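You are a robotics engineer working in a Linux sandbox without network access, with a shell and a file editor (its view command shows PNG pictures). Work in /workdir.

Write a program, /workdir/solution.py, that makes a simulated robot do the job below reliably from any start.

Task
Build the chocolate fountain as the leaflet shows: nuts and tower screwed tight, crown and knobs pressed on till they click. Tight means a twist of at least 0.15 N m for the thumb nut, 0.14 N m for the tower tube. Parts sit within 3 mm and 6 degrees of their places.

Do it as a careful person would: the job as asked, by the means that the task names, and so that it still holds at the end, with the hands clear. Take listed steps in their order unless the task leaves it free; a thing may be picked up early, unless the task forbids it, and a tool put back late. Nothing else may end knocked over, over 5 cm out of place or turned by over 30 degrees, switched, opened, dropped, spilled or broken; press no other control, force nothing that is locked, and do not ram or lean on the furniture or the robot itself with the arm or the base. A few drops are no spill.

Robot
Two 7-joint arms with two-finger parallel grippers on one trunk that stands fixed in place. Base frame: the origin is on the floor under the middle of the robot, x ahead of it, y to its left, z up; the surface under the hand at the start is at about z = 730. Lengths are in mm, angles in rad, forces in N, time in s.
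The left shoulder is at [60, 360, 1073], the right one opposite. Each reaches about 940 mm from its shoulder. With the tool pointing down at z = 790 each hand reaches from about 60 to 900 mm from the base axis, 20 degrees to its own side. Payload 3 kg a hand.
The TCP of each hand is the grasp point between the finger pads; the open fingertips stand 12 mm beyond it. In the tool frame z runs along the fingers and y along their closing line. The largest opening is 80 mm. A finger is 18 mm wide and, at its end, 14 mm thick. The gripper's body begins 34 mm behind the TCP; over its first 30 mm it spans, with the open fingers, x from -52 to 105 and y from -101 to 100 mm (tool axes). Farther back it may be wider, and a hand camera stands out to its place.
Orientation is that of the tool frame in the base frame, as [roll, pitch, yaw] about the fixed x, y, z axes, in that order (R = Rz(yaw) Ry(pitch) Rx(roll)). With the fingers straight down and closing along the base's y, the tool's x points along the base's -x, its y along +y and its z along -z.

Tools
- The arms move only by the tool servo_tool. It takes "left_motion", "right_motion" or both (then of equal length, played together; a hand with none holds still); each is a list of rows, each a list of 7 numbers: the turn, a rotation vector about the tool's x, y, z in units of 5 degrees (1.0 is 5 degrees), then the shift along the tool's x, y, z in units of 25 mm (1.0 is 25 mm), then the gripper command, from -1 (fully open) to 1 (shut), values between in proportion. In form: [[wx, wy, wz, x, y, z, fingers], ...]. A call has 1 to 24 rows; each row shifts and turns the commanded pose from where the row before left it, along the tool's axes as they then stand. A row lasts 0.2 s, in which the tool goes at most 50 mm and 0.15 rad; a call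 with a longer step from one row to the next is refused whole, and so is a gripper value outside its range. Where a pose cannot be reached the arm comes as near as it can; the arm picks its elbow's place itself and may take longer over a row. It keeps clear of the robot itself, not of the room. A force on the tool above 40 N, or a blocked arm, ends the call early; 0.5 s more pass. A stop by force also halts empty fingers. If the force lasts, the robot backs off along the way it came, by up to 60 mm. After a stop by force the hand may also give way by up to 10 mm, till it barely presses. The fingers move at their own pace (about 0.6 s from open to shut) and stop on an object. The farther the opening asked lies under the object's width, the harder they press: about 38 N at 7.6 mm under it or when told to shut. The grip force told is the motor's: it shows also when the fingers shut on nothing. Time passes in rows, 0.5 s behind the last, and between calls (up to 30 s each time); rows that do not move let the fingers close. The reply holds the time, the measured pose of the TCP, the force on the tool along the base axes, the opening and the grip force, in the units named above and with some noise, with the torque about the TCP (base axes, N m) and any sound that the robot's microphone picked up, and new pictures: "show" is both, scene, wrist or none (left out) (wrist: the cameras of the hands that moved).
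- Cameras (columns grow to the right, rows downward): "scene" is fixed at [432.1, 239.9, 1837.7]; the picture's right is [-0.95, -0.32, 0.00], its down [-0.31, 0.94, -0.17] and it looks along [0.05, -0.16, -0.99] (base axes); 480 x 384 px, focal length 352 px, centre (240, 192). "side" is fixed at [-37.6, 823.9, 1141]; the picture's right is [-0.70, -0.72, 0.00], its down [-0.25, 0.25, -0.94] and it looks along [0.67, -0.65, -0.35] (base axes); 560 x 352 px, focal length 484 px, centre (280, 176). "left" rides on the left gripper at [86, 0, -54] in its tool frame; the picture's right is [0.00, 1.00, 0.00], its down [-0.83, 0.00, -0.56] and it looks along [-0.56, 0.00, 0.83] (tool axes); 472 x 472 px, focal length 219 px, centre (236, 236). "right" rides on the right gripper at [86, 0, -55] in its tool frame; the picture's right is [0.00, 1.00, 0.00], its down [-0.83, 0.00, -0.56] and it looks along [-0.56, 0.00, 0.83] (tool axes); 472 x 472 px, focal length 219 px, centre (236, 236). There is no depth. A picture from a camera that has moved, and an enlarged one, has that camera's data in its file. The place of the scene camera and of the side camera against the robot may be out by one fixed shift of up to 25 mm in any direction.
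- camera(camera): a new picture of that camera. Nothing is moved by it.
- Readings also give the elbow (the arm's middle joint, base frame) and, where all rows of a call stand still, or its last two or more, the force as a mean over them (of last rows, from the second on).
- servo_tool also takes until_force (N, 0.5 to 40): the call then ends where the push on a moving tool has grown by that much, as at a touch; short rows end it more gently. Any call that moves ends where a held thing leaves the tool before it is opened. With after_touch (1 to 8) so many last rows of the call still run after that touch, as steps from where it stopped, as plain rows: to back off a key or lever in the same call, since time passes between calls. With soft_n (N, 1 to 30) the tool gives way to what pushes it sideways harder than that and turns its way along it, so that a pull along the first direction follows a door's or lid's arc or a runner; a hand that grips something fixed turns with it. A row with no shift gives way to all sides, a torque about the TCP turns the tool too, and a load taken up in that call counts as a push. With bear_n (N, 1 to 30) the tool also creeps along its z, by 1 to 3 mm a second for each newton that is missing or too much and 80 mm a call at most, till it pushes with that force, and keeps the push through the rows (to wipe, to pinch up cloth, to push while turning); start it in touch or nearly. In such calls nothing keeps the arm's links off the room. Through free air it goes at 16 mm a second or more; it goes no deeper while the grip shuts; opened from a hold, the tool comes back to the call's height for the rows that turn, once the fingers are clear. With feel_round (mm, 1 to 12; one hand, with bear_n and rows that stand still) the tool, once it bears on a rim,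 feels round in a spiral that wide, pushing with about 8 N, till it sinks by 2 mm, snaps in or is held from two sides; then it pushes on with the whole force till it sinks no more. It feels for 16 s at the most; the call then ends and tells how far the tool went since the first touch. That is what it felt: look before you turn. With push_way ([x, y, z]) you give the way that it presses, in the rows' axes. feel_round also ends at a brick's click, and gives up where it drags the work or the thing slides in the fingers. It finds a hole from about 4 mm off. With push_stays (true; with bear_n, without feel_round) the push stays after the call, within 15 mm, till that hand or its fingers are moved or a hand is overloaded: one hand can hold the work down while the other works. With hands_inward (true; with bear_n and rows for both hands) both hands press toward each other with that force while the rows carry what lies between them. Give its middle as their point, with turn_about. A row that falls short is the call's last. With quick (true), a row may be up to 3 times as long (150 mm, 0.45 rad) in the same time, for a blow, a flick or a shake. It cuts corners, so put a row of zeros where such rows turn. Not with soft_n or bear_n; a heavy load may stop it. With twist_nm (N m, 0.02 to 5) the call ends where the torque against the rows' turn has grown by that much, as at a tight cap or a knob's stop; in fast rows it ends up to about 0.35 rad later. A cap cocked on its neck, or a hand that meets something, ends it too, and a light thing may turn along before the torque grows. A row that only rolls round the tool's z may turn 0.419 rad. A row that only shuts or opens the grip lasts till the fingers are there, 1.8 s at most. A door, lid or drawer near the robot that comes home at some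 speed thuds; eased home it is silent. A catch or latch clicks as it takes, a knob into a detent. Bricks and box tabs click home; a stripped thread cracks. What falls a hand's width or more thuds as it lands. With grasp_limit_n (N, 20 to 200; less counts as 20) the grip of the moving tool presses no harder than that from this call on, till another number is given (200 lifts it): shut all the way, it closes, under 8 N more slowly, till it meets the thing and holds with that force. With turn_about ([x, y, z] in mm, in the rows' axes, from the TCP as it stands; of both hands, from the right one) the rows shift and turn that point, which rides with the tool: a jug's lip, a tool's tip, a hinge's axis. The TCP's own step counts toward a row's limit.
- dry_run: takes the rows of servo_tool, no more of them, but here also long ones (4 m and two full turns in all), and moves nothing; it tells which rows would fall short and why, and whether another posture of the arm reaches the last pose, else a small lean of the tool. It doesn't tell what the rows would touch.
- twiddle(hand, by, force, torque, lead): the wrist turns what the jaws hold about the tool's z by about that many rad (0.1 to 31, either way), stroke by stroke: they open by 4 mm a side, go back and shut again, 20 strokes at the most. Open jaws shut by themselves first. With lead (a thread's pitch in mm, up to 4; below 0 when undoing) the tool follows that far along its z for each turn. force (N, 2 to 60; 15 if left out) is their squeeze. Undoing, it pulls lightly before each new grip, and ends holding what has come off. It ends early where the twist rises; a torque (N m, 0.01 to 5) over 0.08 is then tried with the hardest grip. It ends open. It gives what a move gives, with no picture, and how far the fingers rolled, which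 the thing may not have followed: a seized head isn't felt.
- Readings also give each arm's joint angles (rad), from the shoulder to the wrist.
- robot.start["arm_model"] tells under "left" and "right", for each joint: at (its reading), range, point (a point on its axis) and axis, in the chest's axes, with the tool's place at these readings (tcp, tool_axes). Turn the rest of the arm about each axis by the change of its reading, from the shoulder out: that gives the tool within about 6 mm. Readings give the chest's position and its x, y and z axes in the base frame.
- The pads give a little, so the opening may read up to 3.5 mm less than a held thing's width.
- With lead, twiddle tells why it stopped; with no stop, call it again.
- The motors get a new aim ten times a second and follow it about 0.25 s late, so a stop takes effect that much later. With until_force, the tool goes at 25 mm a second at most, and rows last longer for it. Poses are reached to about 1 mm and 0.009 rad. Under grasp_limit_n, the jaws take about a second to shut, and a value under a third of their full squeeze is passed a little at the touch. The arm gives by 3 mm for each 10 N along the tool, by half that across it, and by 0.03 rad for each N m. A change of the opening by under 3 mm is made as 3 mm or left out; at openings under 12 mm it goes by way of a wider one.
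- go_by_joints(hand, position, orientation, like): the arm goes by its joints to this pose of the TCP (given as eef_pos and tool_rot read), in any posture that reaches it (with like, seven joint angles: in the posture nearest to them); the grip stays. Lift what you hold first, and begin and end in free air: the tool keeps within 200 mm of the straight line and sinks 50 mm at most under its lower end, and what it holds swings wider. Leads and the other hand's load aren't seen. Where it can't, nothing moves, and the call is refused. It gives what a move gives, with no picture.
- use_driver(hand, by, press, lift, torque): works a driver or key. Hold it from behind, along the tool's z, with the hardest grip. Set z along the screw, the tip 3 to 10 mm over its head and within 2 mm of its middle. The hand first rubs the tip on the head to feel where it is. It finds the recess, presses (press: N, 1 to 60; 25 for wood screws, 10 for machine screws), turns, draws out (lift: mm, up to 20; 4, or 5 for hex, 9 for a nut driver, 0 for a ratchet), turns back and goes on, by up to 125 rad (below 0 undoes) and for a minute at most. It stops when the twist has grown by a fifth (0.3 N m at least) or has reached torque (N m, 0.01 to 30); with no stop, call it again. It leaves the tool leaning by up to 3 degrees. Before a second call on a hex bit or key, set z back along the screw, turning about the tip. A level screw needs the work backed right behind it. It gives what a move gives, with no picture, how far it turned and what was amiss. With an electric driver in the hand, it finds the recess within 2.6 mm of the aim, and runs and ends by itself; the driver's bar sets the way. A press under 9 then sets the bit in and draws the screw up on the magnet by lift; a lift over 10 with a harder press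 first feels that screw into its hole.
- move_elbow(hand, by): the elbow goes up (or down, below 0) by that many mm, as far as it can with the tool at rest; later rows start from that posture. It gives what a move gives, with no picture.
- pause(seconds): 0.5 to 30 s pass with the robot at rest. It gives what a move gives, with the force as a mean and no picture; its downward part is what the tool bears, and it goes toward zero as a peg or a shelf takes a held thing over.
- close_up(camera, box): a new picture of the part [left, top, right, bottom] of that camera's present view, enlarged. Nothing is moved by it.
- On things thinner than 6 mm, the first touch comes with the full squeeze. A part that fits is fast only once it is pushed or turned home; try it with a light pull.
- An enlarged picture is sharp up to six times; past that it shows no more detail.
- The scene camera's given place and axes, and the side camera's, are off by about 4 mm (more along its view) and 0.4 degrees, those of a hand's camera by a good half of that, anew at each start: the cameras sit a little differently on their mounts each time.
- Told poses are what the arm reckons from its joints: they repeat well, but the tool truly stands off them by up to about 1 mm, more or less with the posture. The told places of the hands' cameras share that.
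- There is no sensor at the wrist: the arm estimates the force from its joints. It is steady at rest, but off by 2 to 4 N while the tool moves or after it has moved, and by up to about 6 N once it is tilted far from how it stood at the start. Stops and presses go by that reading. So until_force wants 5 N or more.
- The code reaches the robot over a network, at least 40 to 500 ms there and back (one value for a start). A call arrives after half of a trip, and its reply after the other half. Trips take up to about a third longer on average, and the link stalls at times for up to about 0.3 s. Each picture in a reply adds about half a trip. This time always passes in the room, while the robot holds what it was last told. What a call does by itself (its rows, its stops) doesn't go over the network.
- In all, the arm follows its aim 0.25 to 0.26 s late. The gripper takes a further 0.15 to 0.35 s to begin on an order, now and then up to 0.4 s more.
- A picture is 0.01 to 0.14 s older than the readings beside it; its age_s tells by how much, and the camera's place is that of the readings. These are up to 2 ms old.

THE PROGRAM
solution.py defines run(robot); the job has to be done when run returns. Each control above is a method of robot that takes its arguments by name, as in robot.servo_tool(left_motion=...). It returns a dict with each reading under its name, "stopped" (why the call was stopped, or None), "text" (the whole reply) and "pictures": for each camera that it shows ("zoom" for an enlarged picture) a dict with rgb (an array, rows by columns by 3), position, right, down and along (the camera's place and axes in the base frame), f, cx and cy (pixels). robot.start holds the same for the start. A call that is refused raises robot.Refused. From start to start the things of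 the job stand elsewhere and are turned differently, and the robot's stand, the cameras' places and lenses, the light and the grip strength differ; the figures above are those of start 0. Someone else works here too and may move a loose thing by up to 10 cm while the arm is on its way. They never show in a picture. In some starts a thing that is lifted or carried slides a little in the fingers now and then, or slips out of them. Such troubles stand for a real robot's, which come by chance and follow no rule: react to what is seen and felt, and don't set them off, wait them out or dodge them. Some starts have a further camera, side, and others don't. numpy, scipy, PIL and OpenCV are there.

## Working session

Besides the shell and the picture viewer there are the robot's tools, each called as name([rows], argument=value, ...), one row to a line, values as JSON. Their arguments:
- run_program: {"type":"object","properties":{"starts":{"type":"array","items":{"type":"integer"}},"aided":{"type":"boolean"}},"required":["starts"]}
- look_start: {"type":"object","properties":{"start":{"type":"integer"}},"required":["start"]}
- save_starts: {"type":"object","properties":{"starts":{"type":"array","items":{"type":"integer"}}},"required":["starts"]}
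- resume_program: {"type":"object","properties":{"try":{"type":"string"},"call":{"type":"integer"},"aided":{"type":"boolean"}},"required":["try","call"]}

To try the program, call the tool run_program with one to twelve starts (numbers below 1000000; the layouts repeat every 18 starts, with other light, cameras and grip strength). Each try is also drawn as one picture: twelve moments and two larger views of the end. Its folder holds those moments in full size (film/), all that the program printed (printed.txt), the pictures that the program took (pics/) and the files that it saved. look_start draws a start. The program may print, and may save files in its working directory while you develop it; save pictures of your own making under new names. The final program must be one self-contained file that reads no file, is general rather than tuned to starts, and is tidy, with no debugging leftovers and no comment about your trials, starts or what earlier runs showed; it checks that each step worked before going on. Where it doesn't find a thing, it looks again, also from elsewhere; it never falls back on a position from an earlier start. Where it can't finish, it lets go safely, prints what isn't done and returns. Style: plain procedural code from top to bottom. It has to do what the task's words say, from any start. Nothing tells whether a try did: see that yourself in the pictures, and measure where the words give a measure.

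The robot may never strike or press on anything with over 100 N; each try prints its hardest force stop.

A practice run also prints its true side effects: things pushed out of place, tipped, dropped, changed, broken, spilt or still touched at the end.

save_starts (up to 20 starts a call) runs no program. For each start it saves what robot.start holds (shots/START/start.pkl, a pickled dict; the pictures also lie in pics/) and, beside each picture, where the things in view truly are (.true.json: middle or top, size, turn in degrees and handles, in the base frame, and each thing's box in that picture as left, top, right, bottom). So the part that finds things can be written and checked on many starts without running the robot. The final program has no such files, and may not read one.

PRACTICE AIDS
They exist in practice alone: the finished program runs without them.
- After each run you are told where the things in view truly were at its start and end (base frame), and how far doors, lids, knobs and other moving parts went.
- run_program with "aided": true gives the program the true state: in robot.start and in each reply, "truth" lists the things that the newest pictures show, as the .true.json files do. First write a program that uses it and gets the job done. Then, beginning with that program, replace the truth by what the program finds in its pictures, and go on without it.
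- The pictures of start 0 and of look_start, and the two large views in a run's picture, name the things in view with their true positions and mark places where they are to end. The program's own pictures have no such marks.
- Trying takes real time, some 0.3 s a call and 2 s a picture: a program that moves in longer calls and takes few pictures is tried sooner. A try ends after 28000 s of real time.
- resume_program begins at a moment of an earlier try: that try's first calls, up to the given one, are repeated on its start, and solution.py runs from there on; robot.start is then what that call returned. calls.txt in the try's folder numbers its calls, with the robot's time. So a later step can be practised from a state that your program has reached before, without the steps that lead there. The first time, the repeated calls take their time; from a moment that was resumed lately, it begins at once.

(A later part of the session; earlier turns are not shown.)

```bash
cd /workdir; ls; wc -l src/*.py; cat src/00_head.py src/10_motion.py
```

```text
build.py
dev_tail.py
e1.py
e2.py
e3.py
e4.py
e5.py
exp_common.py
lib0.py
m1.py
m2.py
m3.py
meas.py
mos.py
mount0.pkl
mount1.pkl
off.py
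pics
runs
sh.sh
shots
solution.py
src
start0
t1.py
t2.py
t3.py
t4.py
t5.py
t6.py
t7.py
t8.py
t9.py
v
  106 src/00_head.py
   75 src/10_motion.py
  194 src/20_vision.py
   84 src/30_find.py
  103 src/35_room.py
  231 src/40_survey.py
  793 total
"""Build the chocolate fountain as its leaflet shows. Lengths are in mm, in the robot's base frame."""
import cv2
import numpy as np
from scipy.optimize import least_squares
from scipy.spatial.transform import Rotation

HANDS = ("left", "right")
UP = np.array([0.0, 0.0, 1.0])
DOWNWARD = np.diag([-1.0, 1.0, -1.0])
TABLE = 730.0
SHOULDER = {"left": np.array([60.0, 360.0, 1073.0]), "right": np.array([60.0, -360.0, 1073.0])}
WRIST_MIDDLE = {"left": -0.785, "right": 0.785}
WRIST_RANGE = 2.86

STUD_CIRCLE = 44.0
PINS = np.array([[-114.0, 32.0, 0.0], [-114.0, -32.0, 0.0]])
STUDS = STUD_CIRCLE * np.array([[1.0, 0.0, 0.0], [-0.5, 0.866, 0.0], [-0.5, -0.866, 0.0]])

# Each part, standing, from its bottom: rings (radius, z) that show from above, drums (radius, low, high) that
# make up its body, a circle on which to read its colour, and the range of that colour against the table's
# (red to green, green to blue, brightness). It is gripped at a height, where it has a width. Holes lie on the
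# studs' circle; a part with bores (radius, z) is known by its drums and those.
METAL, DARK = ((-0.45, -0.62, -0.4), (-0.1, -0.18, 1.3)), ((-0.45, -0.62, -1.6), (-0.1, -0.18, -0.15))
RED, RUST = ((0.2, -0.65, -2.0), (1.5, -0.14, 1.0)), ((0.2, -0.2, -1.5), (0.9, 0.25, 0.5))
WHITE = ((-0.45, -0.62, 0.2), (-0.1, -0.18, 1.6))
PARTS = {
    "base": dict(rings=[(70, 50)], drums=[(80, 0, 50)], spot=(58, 50), colour=RED),
    "basin": dict(rings=[(88, 32), (85, 32), (68, 3), (8.1, 3)], drums=[(88, 0, 32)], spot=(55, 3), colour=METAL,
                  holes=[(3.45, 3)], grip=(25, 3)),
    "seal": dict(rings=[(13.1, 9), (8.6, 9)], drums=[(13.1, 0, 9)], spot=(10.8, 9), colour=RUST, grip=(13, 26),
                 bores=[(8.6, 9)]),
    "foot": dict(rings=[(21.5, 23), (19.1, 23)], drums=[(53, 0, 4), (21.5, 4, 23)], spot=(20.3, 23), colour=METAL,
                 holes=[(3.15, 4), (9, 4)], grip=(20, 43)),
    "thumb nut": dict(rings=[(12.5, 29)], drums=[(7.5, 0, 17), (12.5, 17, 29)], spot=(7, 30), colour=DARK,
                      grip=(31, 25), bores=[]),
    "tube": dict(rings=[(17.5, 124), (14.3, 124)], drums=[(17.5, 0, 38), (21.5, 38, 42), (17.5, 42, 124)],
                 spot=(16, 124), colour=METAL, grip=(111, 35), bores=[(14.3, 0), (14.3, 124)]),
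    "auger": dict(rings=[(5.4, 143)], drums=[(13.3, 0, 113), (6.6, 113, 141.5)], grip=(131, 13)),
    "large tier": dict(rings=[(21.5, 27), (17.9, 27), (60, 2)], drums=[(60, 0, 5), (45, 5, 12), (21.5, 12, 27)],
                       spot=(42, 9), colour=METAL, grip=(29, 43)),
    "medium tier": dict(rings=[(21.5, 25), (17.9, 25), (49, 2)], drums=[(49, 0, 5), (38, 5, 12), (21.5, 12, 25)],
                        spot=(35, 9), colour=METAL, grip=(27, 43)),
    "small tier": dict(rings=[(21.5, 23), (17.9, 23), (38, 2), (33, 8.6)], drums=[(38, 0, 10), (21.5, 10, 23)],
                       spot=(27, 11), colour=METAL, grip=(25, 43)),
    "sleeve": dict(rings=[(21.5, 14), (19.1, 14)], drums=[(21.5, 0, 14)], spot=(20.3, 14), colour=DARK, grip=(15, 43),
                   bores=[(19.1, 14)]),
    "crown": dict(rings=[(26, 30), (22.9, 30), (14, 18)], drums=[(21.5, 0, 18), (26, 18, 30)], spot=(24.5, 30),
                  colour=METAL, grip=(28, 52)),
    "red knob": dict(rings=[(12.4, 17)], drums=[(12.4, 0, 17)], spot=(7, 18), colour=RED, grip=(15, 25), bores=[]),
    "white knob": dict(rings=[(12.4, 17)], drums=[(12.4, 0, 17)], spot=(7, 18), colour=WHITE, grip=(15, 25), bores=[]),
}

NOW = {}        # the robot and its latest readings
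JAWS = {}       # the opening last asked of each hand
LENS = {}       # how each hand's camera is told to sit on the tool
MOUNT = {}      # how far it was measured to be off that
HELD = {}       # what each hand holds, and where in the tool's frame
THINGS = []     # the loose parts on the table
CLUTTER = []    # everything else there, as posts (x, y, radius, top)
FOUNTAIN = {"on": []}   # where the base stands and what is on it


class Trouble(Exception):
    """A step did not go as it should."""


def turn(vector):
    return Rotation.from_rotvec(vector).as_matrix()


def spin(angle):
    return turn(UP * angle)


def turn_of(matrix):
    return Rotation.from_matrix(matrix).as_rotvec()


def heading(angle):
    return np.array([np.cos(angle), np.sin(angle), 0.0])


def bearing(vector):
    return np.arctan2(vector[1], vector[0])


def wrapped(angle, period=2 * np.pi):
    return (angle + period / 2) % period - period / 2


def apart(a, b):
    return np.hypot(a[0] - b[0], a[1] - b[1])


def lean_of(direction):
    """The shortest turn that takes the vertical to this direction."""
    pivot = np.cross(UP, direction)
    sine = np.linalg.norm(pivot)
    return pivot * np.arctan2(sine, direction[2]) / max(sine, 1e-9)


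def facing(yaw, lean=(0.0, 0.0, 0.0)):
    """Tool axes: fingers down, turned by yaw, then leaned."""
    return turn(lean) @ spin(yaw) @ DOWNWARD


# ---------------------------------------------------------------- moving

def call(control, **arguments):
    reply = getattr(NOW["robot"], control)(**arguments)
    NOW.update(reply)
    return reply


def pose(hand):
    return np.array(NOW[hand + "_eef_pos"], float), Rotation.from_euler("xyz", NOW[hand + "_tool_rot"]).as_matrix()


def lean_and_yaw(hand, at, axes):
    """The inverse of facing(), with the yaw counted the way that the wrist can turn."""
    lean = lean_of(-axes[:, 2])
    middle = bearing(at - 207 * axes[:, 2] - SHOULDER[hand]) + WRIST_MIDDLE[hand]
    return lean, middle + wrapped(bearing((turn(-lean) @ axes @ DOWNWARD)[:, 0]) - middle)


def rows_through(hand, poses, step=45.0, angle=0.14):
    at, axes = pose(hand)
    rows = []
    for to, to_axes in poses:
        swing = turn_of(axes.T @ to_axes)
        count = int(np.ceil(max(np.linalg.norm(to - at) / step, np.linalg.norm(swing) / angle, 0.5)))
        for _ in range(count):
            shift = (to - at) @ axes / count
            rows.append([*np.degrees(swing / count) / 5, *shift / 25, 1 - JAWS[hand] / 40])
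            axes = axes @ turn(swing / count)
        at = to
    return rows


def still(hand, count):
    return [[0.0] * 6 + [1 - JAWS[hand] / 40] for _ in range(count)]


def play(hand, rows, **options):
    for first in range(0, len(rows), 24):
        reply = call("servo_tool", **{hand + "_motion": rows[first:first + 24]}, **options)
        if reply["stopped"]:
            break
    return reply


def glide(hand, at, axes=None, step=45.0, **options):
    return play(hand, rows_through(hand, [(at, pose(hand)[1] if axes is None else axes)], step), **options)


def settle(hand, at, axes, within=0.45):
    """Go straight to a pose near by and correct what the arm misses it by."""
    for attempt in range(4):
        now, now_axes = pose(hand)
        askew = attempt < 2 and np.linalg.norm(turn_of(now_axes.T @ axes)) > 0.012
        if apart(at, now) < within and abs(at[2] - now[2]) < 1.0 and not askew:
            break
        glide(hand, at, axes if askew else None, step=20.0)


def set_jaws(hand, opening, **options):
    JAWS[hand] = float(np.clip(opening, 0, 80))
    return play(hand, still(hand, 1), **options)


def route(hand, start, goal, height):
    """Poses from start to goal: up to the height, across while turning, and down."""
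    (lean, yaw), (to_lean, to_yaw) = lean_and_yaw(hand, *start), lean_and_yaw(hand, *goal)
    first, last = (np.append(at[:2], max(at[2], height)) for at, _ in (start, goal))
    count = int(np.ceil(max(np.linalg.norm(last - first) / 42, np.hypot(to_yaw - yaw, np.linalg.norm(to_lean - lean)) / 0.135, 1)))
    poses = [(first, start[1])] if first[2] > start[0][2] + 1 else []
    for share in np.arange(1, count + 1) / count:
        poses.append((first + share * (last - first), facing(yaw + share * (to_yaw - yaw), lean + share * (to_lean - lean))))
    return poses + ([goal] if last[2] > goal[0][2] else [])
```

```bash
cd /workdir; cat src/20_vision.py src/30_find.py src/35_room.py
```

```text
# ---------------------------------------------------------------- outlines in pictures

def camera_from(picture, hand):
    """A picture with its camera's place, put right by what is known of the mount."""
    told = np.column_stack([picture["right"], picture["down"], picture["along"]])
    camera = {"rgb": picture["rgb"].astype(np.float32), "f": picture["f"],
              "centre": np.array([picture["cx"], picture["cy"]], float),
              "tool": (*pose(hand), NOW[hand + "_opening"]),
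              "told": (np.array(picture["position"], float), Rotation.from_matrix(told).as_matrix())}
    return remounted(camera, MOUNT[hand])


def remounted(camera, mount):
    at, axes = camera["told"]
    return dict(camera, at=at + axes @ mount[:3], axes=axes @ turn(mount[3:]))


def project(camera, points):
    local = (points - camera["at"]) @ camera["axes"]
    return local[..., :2] / np.maximum(local[..., 2:], 1.0) * camera["f"] + camera["centre"]


def sample(image, pixels):
    pixels = (pixels - 0.5).astype(np.float32)
    return cv2.remap(image, pixels[..., 0], pixels[..., 1], cv2.INTER_LINEAR, borderMode=cv2.BORDER_REPLICATE)


def in_view(camera, points):
    """Which points lie in the picture and are not hidden by the camera's own fingers or palm."""
    pixels = project(camera, points)
    seen = np.all((pixels > 2) & (pixels < np.array(camera["rgb"].shape[1::-1]) - 2), axis=-1)
    at, axes, opening = camera["tool"]
    eye = (camera["at"] - at) @ axes
    ray = (points - at) @ axes - eye
    ray = np.where(abs(ray) < 1e-6, 1e-6, ray)
    boxes = [((-24, -104, -115), (24, 104, -36))]
    for side in (-1, 1):
        for z0, z1, inner, outer in ((-12, 11, -0.5, 15.5), (-24, -12, 5, 23), (-37, -24, 5, 28)):
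            ys = sorted((side * (opening / 2 + inner), side * (opening / 2 + outer)))
            boxes.append(((-11, ys[0], z0), (11, ys[1], z1)))
    for low, high in boxes:
        a, b = (np.array(low) - eye) / ray, (np.array(high) - eye) / ray
        enter, leave = np.minimum(a, b).max(-1), np.maximum(a, b).min(-1)
        seen &= ~((enter < leave) & (enter < 1) & (leave > 0))
    return seen


def edge_map(rgb):
    """Thin edges, each as the cosine and sine of twice the angle of its normal, weaker where it is faint."""
    light = cv2.GaussianBlur(np.log(rgb + 25), (0, 0), 0.7)
    down, right = cv2.Sobel(light, -1, 0, 1, scale=0.125), cv2.Sobel(light, -1, 1, 0, scale=0.125)
    cos2, sin2 = (right * right - down * down).sum(2), 2 * (right * down).sum(2)
    power, angle = np.hypot(cos2, sin2), np.arctan2(sin2, cos2) / 2
    index = np.stack(np.meshgrid(np.arange(rgb.shape[1]), np.arange(rgb.shape[0])), -1) + 0.5
    across = np.stack([np.cos(angle), np.sin(angle)], -1)
    ridge = (power >= sample(power, index + across)) & (power >= sample(power, index - across))
    weight = 2.4 * ridge / (power + 0.025 ** 2)
    return cv2.GaussianBlur(np.stack([cos2 * weight, sin2 * weight], -1).astype(np.float32), (0, 0), 0.9)


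def outline(rings, spacing=1.5, most=72):
    """Points and tangents of level circles (radius, z) or (radius, z, x, y)."""
    points, tangents = [], []
    for radius, z, *middle in rings:
        count = int(np.clip(2 * np.pi * radius / spacing, 16, most))
        angles = (np.arange(count) + 0.37) * 2 * np.pi / count
        out = np.column_stack([np.cos(angles), np.sin(angles), np.zeros(count)])
        points.append(out * radius + (*(middle or (0, 0)), z))
        tangents.append(np.cross(UP, out))
    return np.vstack(points), np.vstack(tangents)


def joined(*shapes):
    return tuple(np.vstack(arrays) for arrays in zip(*shapes))


def placed(shape, at, axes):
    return shape[0] @ axes.T + at, shape[1] @ axes.T


def turned_outline(eye, drums, bores=()):
    """What stacked cylinders (radius, low, high) show to an eye in their own frame: rims, sides and bores."""
    shapes = [outline([(radius, z) for radius, *ends in drums for z in ends] + list(bores))]
    for radius, low, high in drums:
        heights = np.arange(low + 1, high, 1.5)[:, None] * UP
        for side in (-1, 1) if np.hypot(*eye[:2]) > radius + 0.2 * abs(eye[2] - high) else ():
            edge = radius * heading(bearing(eye) + side * np.arccos(radius / np.hypot(*eye[:2])))
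            shapes.append((edge + heights, 0 * heights + UP))
    points, tangents = joined(*shapes)
    rays = (eye - points) / np.linalg.norm(eye - points, axis=1, keepdims=True)
    probes = points[:, None] + rays[:, None] * np.arange(1.0, 80.0)[:, None]
    out, z = np.hypot(probes[..., 0], probes[..., 1]), probes[..., 2]
    hidden = np.any([(out < radius - 0.1) & (z > low) & (z < high) for radius, low, high in drums], axis=(0, 2))
    return points[~hidden], tangents[~hidden]


def likeliest(camera, posed, reach):
    """A few different sets of numbers within +-reach at which the outline that posed() gives lies on edges."""
    chance = np.random.default_rng(0)
    numbers = chance.uniform(-1, 1, (5000, len(reach))) * reach
    numbers[:1500] *= chance.uniform(0, 0.6, (1500, 1))
    points = posed(np.zeros((1, len(reach))))[0][0]
    seen = np.flatnonzero(in_view(camera, points))
    if len(seen) < 12:
        return numbers[:0]
    seen = seen[::len(seen) // 90 + 1]
    pixels = project(camera, posed(np.vstack([0 * reach, np.diag(reach)]), seen)[0])
    sway = np.maximum(np.linalg.norm(pixels[1:] - pixels[0], axis=2).mean(1), 1e-6)
    blur = 2.0
    while blur < 8 and np.prod(np.maximum(sway / blur, 1)) > 2500:
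        blur *= 2
    for blur in (blur, max(blur / 2, 1.5), 1.5):
        small = cv2.resize(camera["rgb"], None, fx=1 / blur, fy=1 / blur, interpolation=cv2.INTER_AREA)
        edges = np.pad(edge_map(small), ((1, 1), (1, 1), (0, 0)))
        points, tangents = posed(numbers, seen)
        pixels = project(camera, points)
        run, rise = np.moveaxis(project(camera, points + 0.1 * tangents) - pixels, -1, 0)
        found = sample(edges, pixels / blur + 1)
        match = (found[..., 0] * (rise * rise - run * run) - found[..., 1] * 2 * run * rise) / (run * run + rise * rise + 1e-12)
        order = np.argsort(-match.mean(1))[:300]
        pixels, best = pixels[order], []
        while len(order) and len(best) < 12:
            best.append(numbers[order[0]])
            other = np.linalg.norm(pixels - pixels[0], axis=2).mean(1) > 2 * blur
            order, pixels = order[other], pixels[other]
        jitter = np.minimum(blur / sway, 0.3) * reach * chance.uniform(0, 1.5, (100 * len(best), 1))
        numbers = np.clip(np.repeat(best, 100, axis=0) + jitter * chance.normal(size=jitter.shape), -reach, reach)
    return np.array(best[:3])


def nearest_edges(camera, points, tangents, span):
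    """For each outline point the nearest clear edge within `span` pixels: its pixel, its normal, and if there is one."""
    if "light" not in camera:
        camera["light"] = cv2.GaussianBlur(np.sqrt(camera["rgb"] + 10), (0, 0), 1.0)
    pixels = project(camera, points)
    along = project(camera, points + 0.1 * tangents) - pixels
    along /= np.linalg.norm(along, axis=1, keepdims=True) + 1e-9
    normals = along[:, ::-1] * (1, -1)
    steps = np.arange(-np.ceil(span) - 1, np.ceil(span) + 1.1, 0.5)
    line = pixels[:, None] + steps[None, :, None] * normals[:, None]
    behind, here, ahead = (sample(camera["light"], line + k * along[:, None]) for k in (-1.5, 0, 1.5))
    profile = (behind + here + ahead) / 3
    slope = np.linalg.norm(profile[:, 2:] - profile[:, :-2], axis=2)
    slant = np.linalg.norm(ahead - behind, axis=2)[:, 1:-1] / 3
    steps = steps[1:-1]
    middle = slope[:, 1:-1]
    crests = (middle >= slope[:, :-2]) & (middle > slope[:, 2:]) & (middle > 2.5 * slant[:, 1:-1])
    merit = crests * np.minimum(middle, 0.5 * slope.max(1, keepdims=True)) * np.exp(-0.7 * (steps[1:-1] / span) ** 2)
    best, row = merit.argmax(1) + 1, np.arange(len(points))
    before, top, after = slope[row, best - 1], slope[row, best], slope[row, best + 1]
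    offset = steps[best] + 0.25 * (before - after) / np.minimum(before - 2 * top + after, -1e-6)
    return pixels + normals * offset[:, None], normals, (merit.max(1) > 0) & (top > 0.15)


def refine(camera, posed, numbers, spread):
    """Fit the numbers to the edges. Returns them and the share of the visible outline that then lies on an edge."""
    trials = np.vstack([0 * spread, np.diag(spread) * 1e-3])
    for span in (5, 4, 3, 3):
        points, tangents = (array[0] for array in posed(numbers[None]))
        edges, normals, found = nearest_edges(camera, points, tangents, span)
        seen = in_view(camera, points)
        found = np.flatnonzero(found & seen)
        if len(found) < 12:
            return numbers, 0.0
        for _ in range(3):
            misses = ((project(camera, posed(numbers + trials, found)[0]) - edges[found]) * normals[found]).sum(2)
            miss, slopes = misses[0], (misses[1:] - misses[0]) * 1e3
            weights = 1 / (1 + (miss / max(0.4, 1.5 * np.median(abs(miss)))) ** 2) ** 2
            normal = (slopes * weights) @ slopes.T + 8 * np.eye(len(spread))
            numbers = numbers - spread * np.linalg.solve(normal, slopes @ (weights * miss) + 8 * numbers / spread)
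    return numbers, float((abs(miss) < 1.0).sum() / max(seen.sum(), 0.5 * len(seen)))


def locate(camera, shape, at, axes, reach, frame=np.eye(3), pivot=None):
    """Find an outline whose place and turn may be off by `reach` (three shifts, three turns) along the frame's axes.

    Returns its place, its axes and the share of it that was seen there."""
    points, tangents = placed(shape, at, axes)
    middle = points.mean(0)
    pivot = middle if pivot is None else pivot
    swell = (points - middle) / np.linalg.norm(points - middle, axis=1).mean()
    reach = np.maximum([*reach, 0.2], 1e-4)

    def posed(numbers, which=slice(None)):
        turns = turn(-numbers[:, 3:6] @ frame.T)
        moved = (points[which] - pivot + swell[which] * numbers[:, 6, None, None]) @ turns
        return moved + pivot + (numbers[:, :3] @ frame.T)[:, None], tangents[which] @ turns

    fits = [refine(camera, posed, numbers, reach / 2) for numbers in likeliest(camera, posed, reach)]
    numbers, share = max(fits, key=lambda fit: fit[1], default=(0 * reach, 0.0))
    turned = turn(frame @ numbers[3:6])
    return pivot + turned @ (at - pivot) + frame @ numbers[:3], turned @ axes, share


# ---------------------------------------------------------------- the parts' shapes, and looking at them

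def radius_of(kind):
    return max(radius for radius, _, _ in PARTS[kind]["drums"])


def core_of(kind):
    """The radius within which nothing else can stand."""
    return 21.5 if kind == "foot" else radius_of(kind)


def height_of(kind):
    return PARTS[kind]["drums"][-1][2]


def at_studs(rings):
    return outline([(radius, z, x, y) for radius, z in rings for x, y, _ in STUDS])


def helix():
    """The edge of the auger's flights."""
    z = np.linspace(38, 114, 130)
    angle = z * 2 * np.pi / 18.3
    return (np.column_stack([13.3 * np.cos(angle), 13.3 * np.sin(angle), z]),
            np.column_stack([-np.sin(angle), np.cos(angle), np.full(len(z), 0.22)]))


def shape_of(kind, eye, at, axes):
    """The outline, in its own frame, that a part at this pose shows to the eye."""
    part, eye = PARTS[kind], (eye - at) @ axes
    if kind == "auger":
        return joined(helix(), turned_outline(eye, part["drums"][1:], part["rings"]))
    if "bores" in part:
        return turned_outline(eye, part["drums"], part["bores"])
    return joined(outline(part["rings"]), at_studs(part["holes"])) if "holes" in part else outline(part["rings"])


def find_part(camera, kind, at, axes, reach, rise=0.3):
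    """Find a part that rests within `reach` of this place and within `rise` of its height, turned any way."""
    shape = shape_of(kind, camera["at"], at, axes)
    if axes[2, 2] < 0.5:
        return locate(camera, shape, at, axes, (reach, reach, rise, 0, 0, min(0.015 * reach, 0.3)))
    if kind == "auger":
        at, axes, _ = locate(camera, helix(), at, axes, (reach, reach, 0, 0, 0, np.pi), pivot=at)
        return locate(camera, shape, at, axes, (8, 8, rise, 0, 0, 1.5), pivot=at)
    if "holes" in PARTS[kind]:
        at, _, _ = locate(camera, outline(PARTS[kind]["rings"]), at, axes, (reach, reach, rise, 0, 0, 0))
        _, axes, _ = locate(camera, at_studs(PARTS[kind]["holes"]), at, axes, (1, 1, 0, 0, 0, 1.1), pivot=at)
        return locate(camera, shape, at, axes, (1, 1, 0.3, 0, 0, 0.05), pivot=at)
    return locate(camera, shape, at, axes, (reach, reach, rise, 0, 0, 0))


def look(hand, points, margin=4.0):
    """An enlarged picture from the hand's camera that takes in these points."""
    at, axes = pose(hand)
    lens = LENS[hand]
    eye = dict(lens, at=at + axes @ lens["at"], axes=axes @ lens["axes"])
    shifts = margin * np.array([[1, 1, 0], [1, -1, 0], [-1, 1, 0], [-1, -1, 0]])
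    pixels = np.clip(project(eye, np.reshape(points, (-1, 1, 3)) + shifts).reshape(-1, 2), 0, lens["size"])
    half = np.clip(np.ptp(pixels, axis=0).max() / 2 + 3, lens["size"].max() / 12, lens["size"].min() / 2)
    middle = np.clip((pixels.min(0) + pixels.max(0)) / 2, half, lens["size"] - half)
    reply = call("close_up", camera=hand, box=[float(edge) for edge in (*middle - half, *middle + half)])
    return camera_from(reply["pictures"]["zoom"], hand)


def solve_mount(hand, views, height):
    """Set the camera's mount so that all views of one point, of known height, agree. Returns the worst misfit."""
    spread = np.array([3.0] * 3 + [0.005] * 3 + [50, 50, 0.7])
    guess = np.array([0.0] * 6 + [*views[-1][1][:2], height])

    def misses(change):
        numbers, result = guess + change * spread, [change]
        for camera, point in views:
            seen = (point - camera["at"]) @ camera["axes"]
            moved = remounted(camera, numbers[:6])
            due = (numbers[6:] - moved["at"]) @ moved["axes"]
            result += [np.cross(due, seen) / np.linalg.norm(seen) / 0.12, [np.linalg.norm(due) - np.linalg.norm(seen)]]
        return np.concatenate(result)

    answer = least_squares(misses, np.zeros(9))
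    MOUNT[hand] = answer.x[:6] * spread[:6]
    return abs(answer.fun).max()


# ---------------------------------------------------------------- room for the hands

def posts_at(posts, at, axes):
    """Posts (x, y, radius, top) given in a thing's own frame, in the base frame."""
    return [(*(at + axes @ (x, y, 0))[:2], radius, at[2] + top) for x, y, radius, top in posts]


def middle_of(thing):
    return thing["at"] + thing["axes"][:, 2] * height_of(thing["kind"]) / 2


def posts_of(thing, core=False):
    """Upright cylinders that cover a part, or only the room that nothing else can share with it."""
    kind = thing["kind"]
    drums = [drum for drum in PARTS[kind]["drums"] if not core or drum[0] <= core_of(kind)]
    if thing["axes"][2, 2] > 0.5:
        return posts_at([(0, 0, radius, high) for radius, _, high in drums], thing["at"], np.eye(3))
    beads = [(thing["at"] + thing["axes"][:, 2] * z, radius) for radius, low, high in drums
             for z in np.linspace(low + min(8, (high - low) / 2), high - min(8, (high - low) / 2), int(high - low) // 12 + 1)]
    return [(x, y, radius, z + radius) for (x, y, z), radius in beads]


def fountain_posts():
    posts = [(0, 0, 80, 50), (0, 0, 3, 75)] + [(x, y, 3, 70) for x, y, _ in STUDS]
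    posts += [(x, y, 24, 24) for x in (-88, -120) for y in (-38, 0, 38)] + [(x, y, 3, 35) for x, y, _ in PINS]
    for kind, (x, y, z) in FOUNTAIN["on"]:
        if kind == "basin":
            posts += [(*86.5 * heading(angle)[:2], 2.5, z + 32) for angle in np.radians(np.arange(0, 360, 6))]
        else:
            posts += [(x, y, radius, z + high) for radius, _, high in PARTS[kind]["drums"]]
    return posts_at(posts, FOUNTAIN["at"], FOUNTAIN["axes"])


def all_posts(but=None):
    return np.array([*CLUTTER, *fountain_posts(), *(post for thing in THINGS if thing is not but for post in posts_of(thing))])


def gripper_points(opening):
    """Points on the gripper's underside, in the tool's frame: the fingers first."""
    fingers = [(x, side * (opening / 2 + out), z) for side in (-1, 1) for x in (-9, 0, 9)
               for out, z in ((0, 12), (14, 12), (20, -10), (26, -27))]
    palm = [(x, y, -37) for x in (-24, 0, 24) for y in np.linspace(-102, 102, 13)]
    palm += [(x, y, z) for x in (-31, 31) for y in np.linspace(-102, 102, 7) for z in (-50, -105)]
    box = [(x, y, z) for x in (-52, -40) for y in (-30, 0, 30) for z in (-47, -85)]
    camera = [(x, y, z) for x, z in ((45, -60), (62, -60), (78, -48), (95, -52), (110, -66), (110, -85)) for y in (-14, 0, 14)]
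    return np.array(fingers + palm + box + camera, float), len(fingers)


def wrist_of(hand, at, axes):
    """The middle of the wrist, as seen from the shoulder."""
    flange = at - 207 * axes[:, 2] - SHOULDER[hand]
    across = flange - axes[:, 2] * (flange @ axes[:, 2])
    return flange - 88 * across / np.linalg.norm(across)


def in_reach(hand, at, axes, spare=0.25):
    """Whether the arm is long enough for this pose, and the wrist has so many rad to spare."""
    roll = lean_and_yaw(hand, at, axes)[1] - bearing(at - 207 * axes[:, 2] - SHOULDER[hand]) - WRIST_MIDDLE[hand]
    return 235 < np.linalg.norm(wrist_of(hand, at, axes)) < 712 and abs(roll) < WRIST_RANGE - spare


def clearance(hand, at, axes, opening, posts, load=None):
    """The least gap between the posts and the gripper, its forearm and the points of its load."""
    own, fingers = gripper_points(opening)
    points = own @ axes.T + at
    gap = points[fingers:, 2].min() - TABLE
    wrist = wrist_of(hand, at, axes)
    length = np.linalg.norm(wrist)
    upward = UP - wrist * wrist[2] / length ** 2
    elbow = 0.45 * wrist + 0.7 * upward / np.linalg.norm(upward) * np.sqrt(max(360 ** 2 - length ** 2 / 4, 0))
    arm = [at - 130 * axes[:, 2], at - 200 * axes[:, 2], *np.linspace(wrist, elbow, 6) + SHOULDER[hand]]
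    load = np.zeros((0, 3)) if load is None else load @ axes.T + at
    radii = np.concatenate([np.zeros(len(points) + len(load)), [50, 60, 80, 80, 70, 65, 65, 65]])[:, None]
    points = np.vstack([points, load, arm])
    posts = posts[posts[:, 3] > (points[:, 2:] - radii).min() - 40]
    sideways = np.hypot(points[:, :1] - posts[:, 0], points[:, 1:2] - posts[:, 1]) - posts[:, 2]
    above = points[:, 2:] - posts[:, 3]
    gaps = np.where((sideways > 0) & (above > 0), np.hypot(sideways, above), np.maximum(sideways, above)) - radii
    return min(gap, gaps.min(initial=40.0))


def load_of(hand):
    if hand not in HELD:
        return None
    held = HELD[hand]
    rims = outline([(radius, z) for radius, *ends in PARTS[held["kind"]]["drums"] for z in ends], 12.0, 24)
    return placed(rims, held["at"], held["axes"])[0]


def travel(hand, at, axes):
    """Go to a pose by the lowest way that is clear."""
    start, posts, load = pose(hand), all_posts(), load_of(hand)
    opening = max(JAWS[hand], NOW[hand + "_opening"])
    enough = min(20, *(clearance(hand, *end, opening, posts, load) - 2 for end in (start, (at, axes))))
    for height in np.arange(min(start[0][2], at[2]), TABLE + 420, 15):
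        poses = route(hand, start, (at, axes), height)
        if all(clearance(hand, *each, opening, posts, load) > enough for each in poses):
            break
    reply = play(hand, rows_through(hand, poses))
    if reply["stopped"] or np.linalg.norm(pose(hand)[0] - at) > 12:
        raise Trouble(f"the {hand} hand did not get where it was sent")
```

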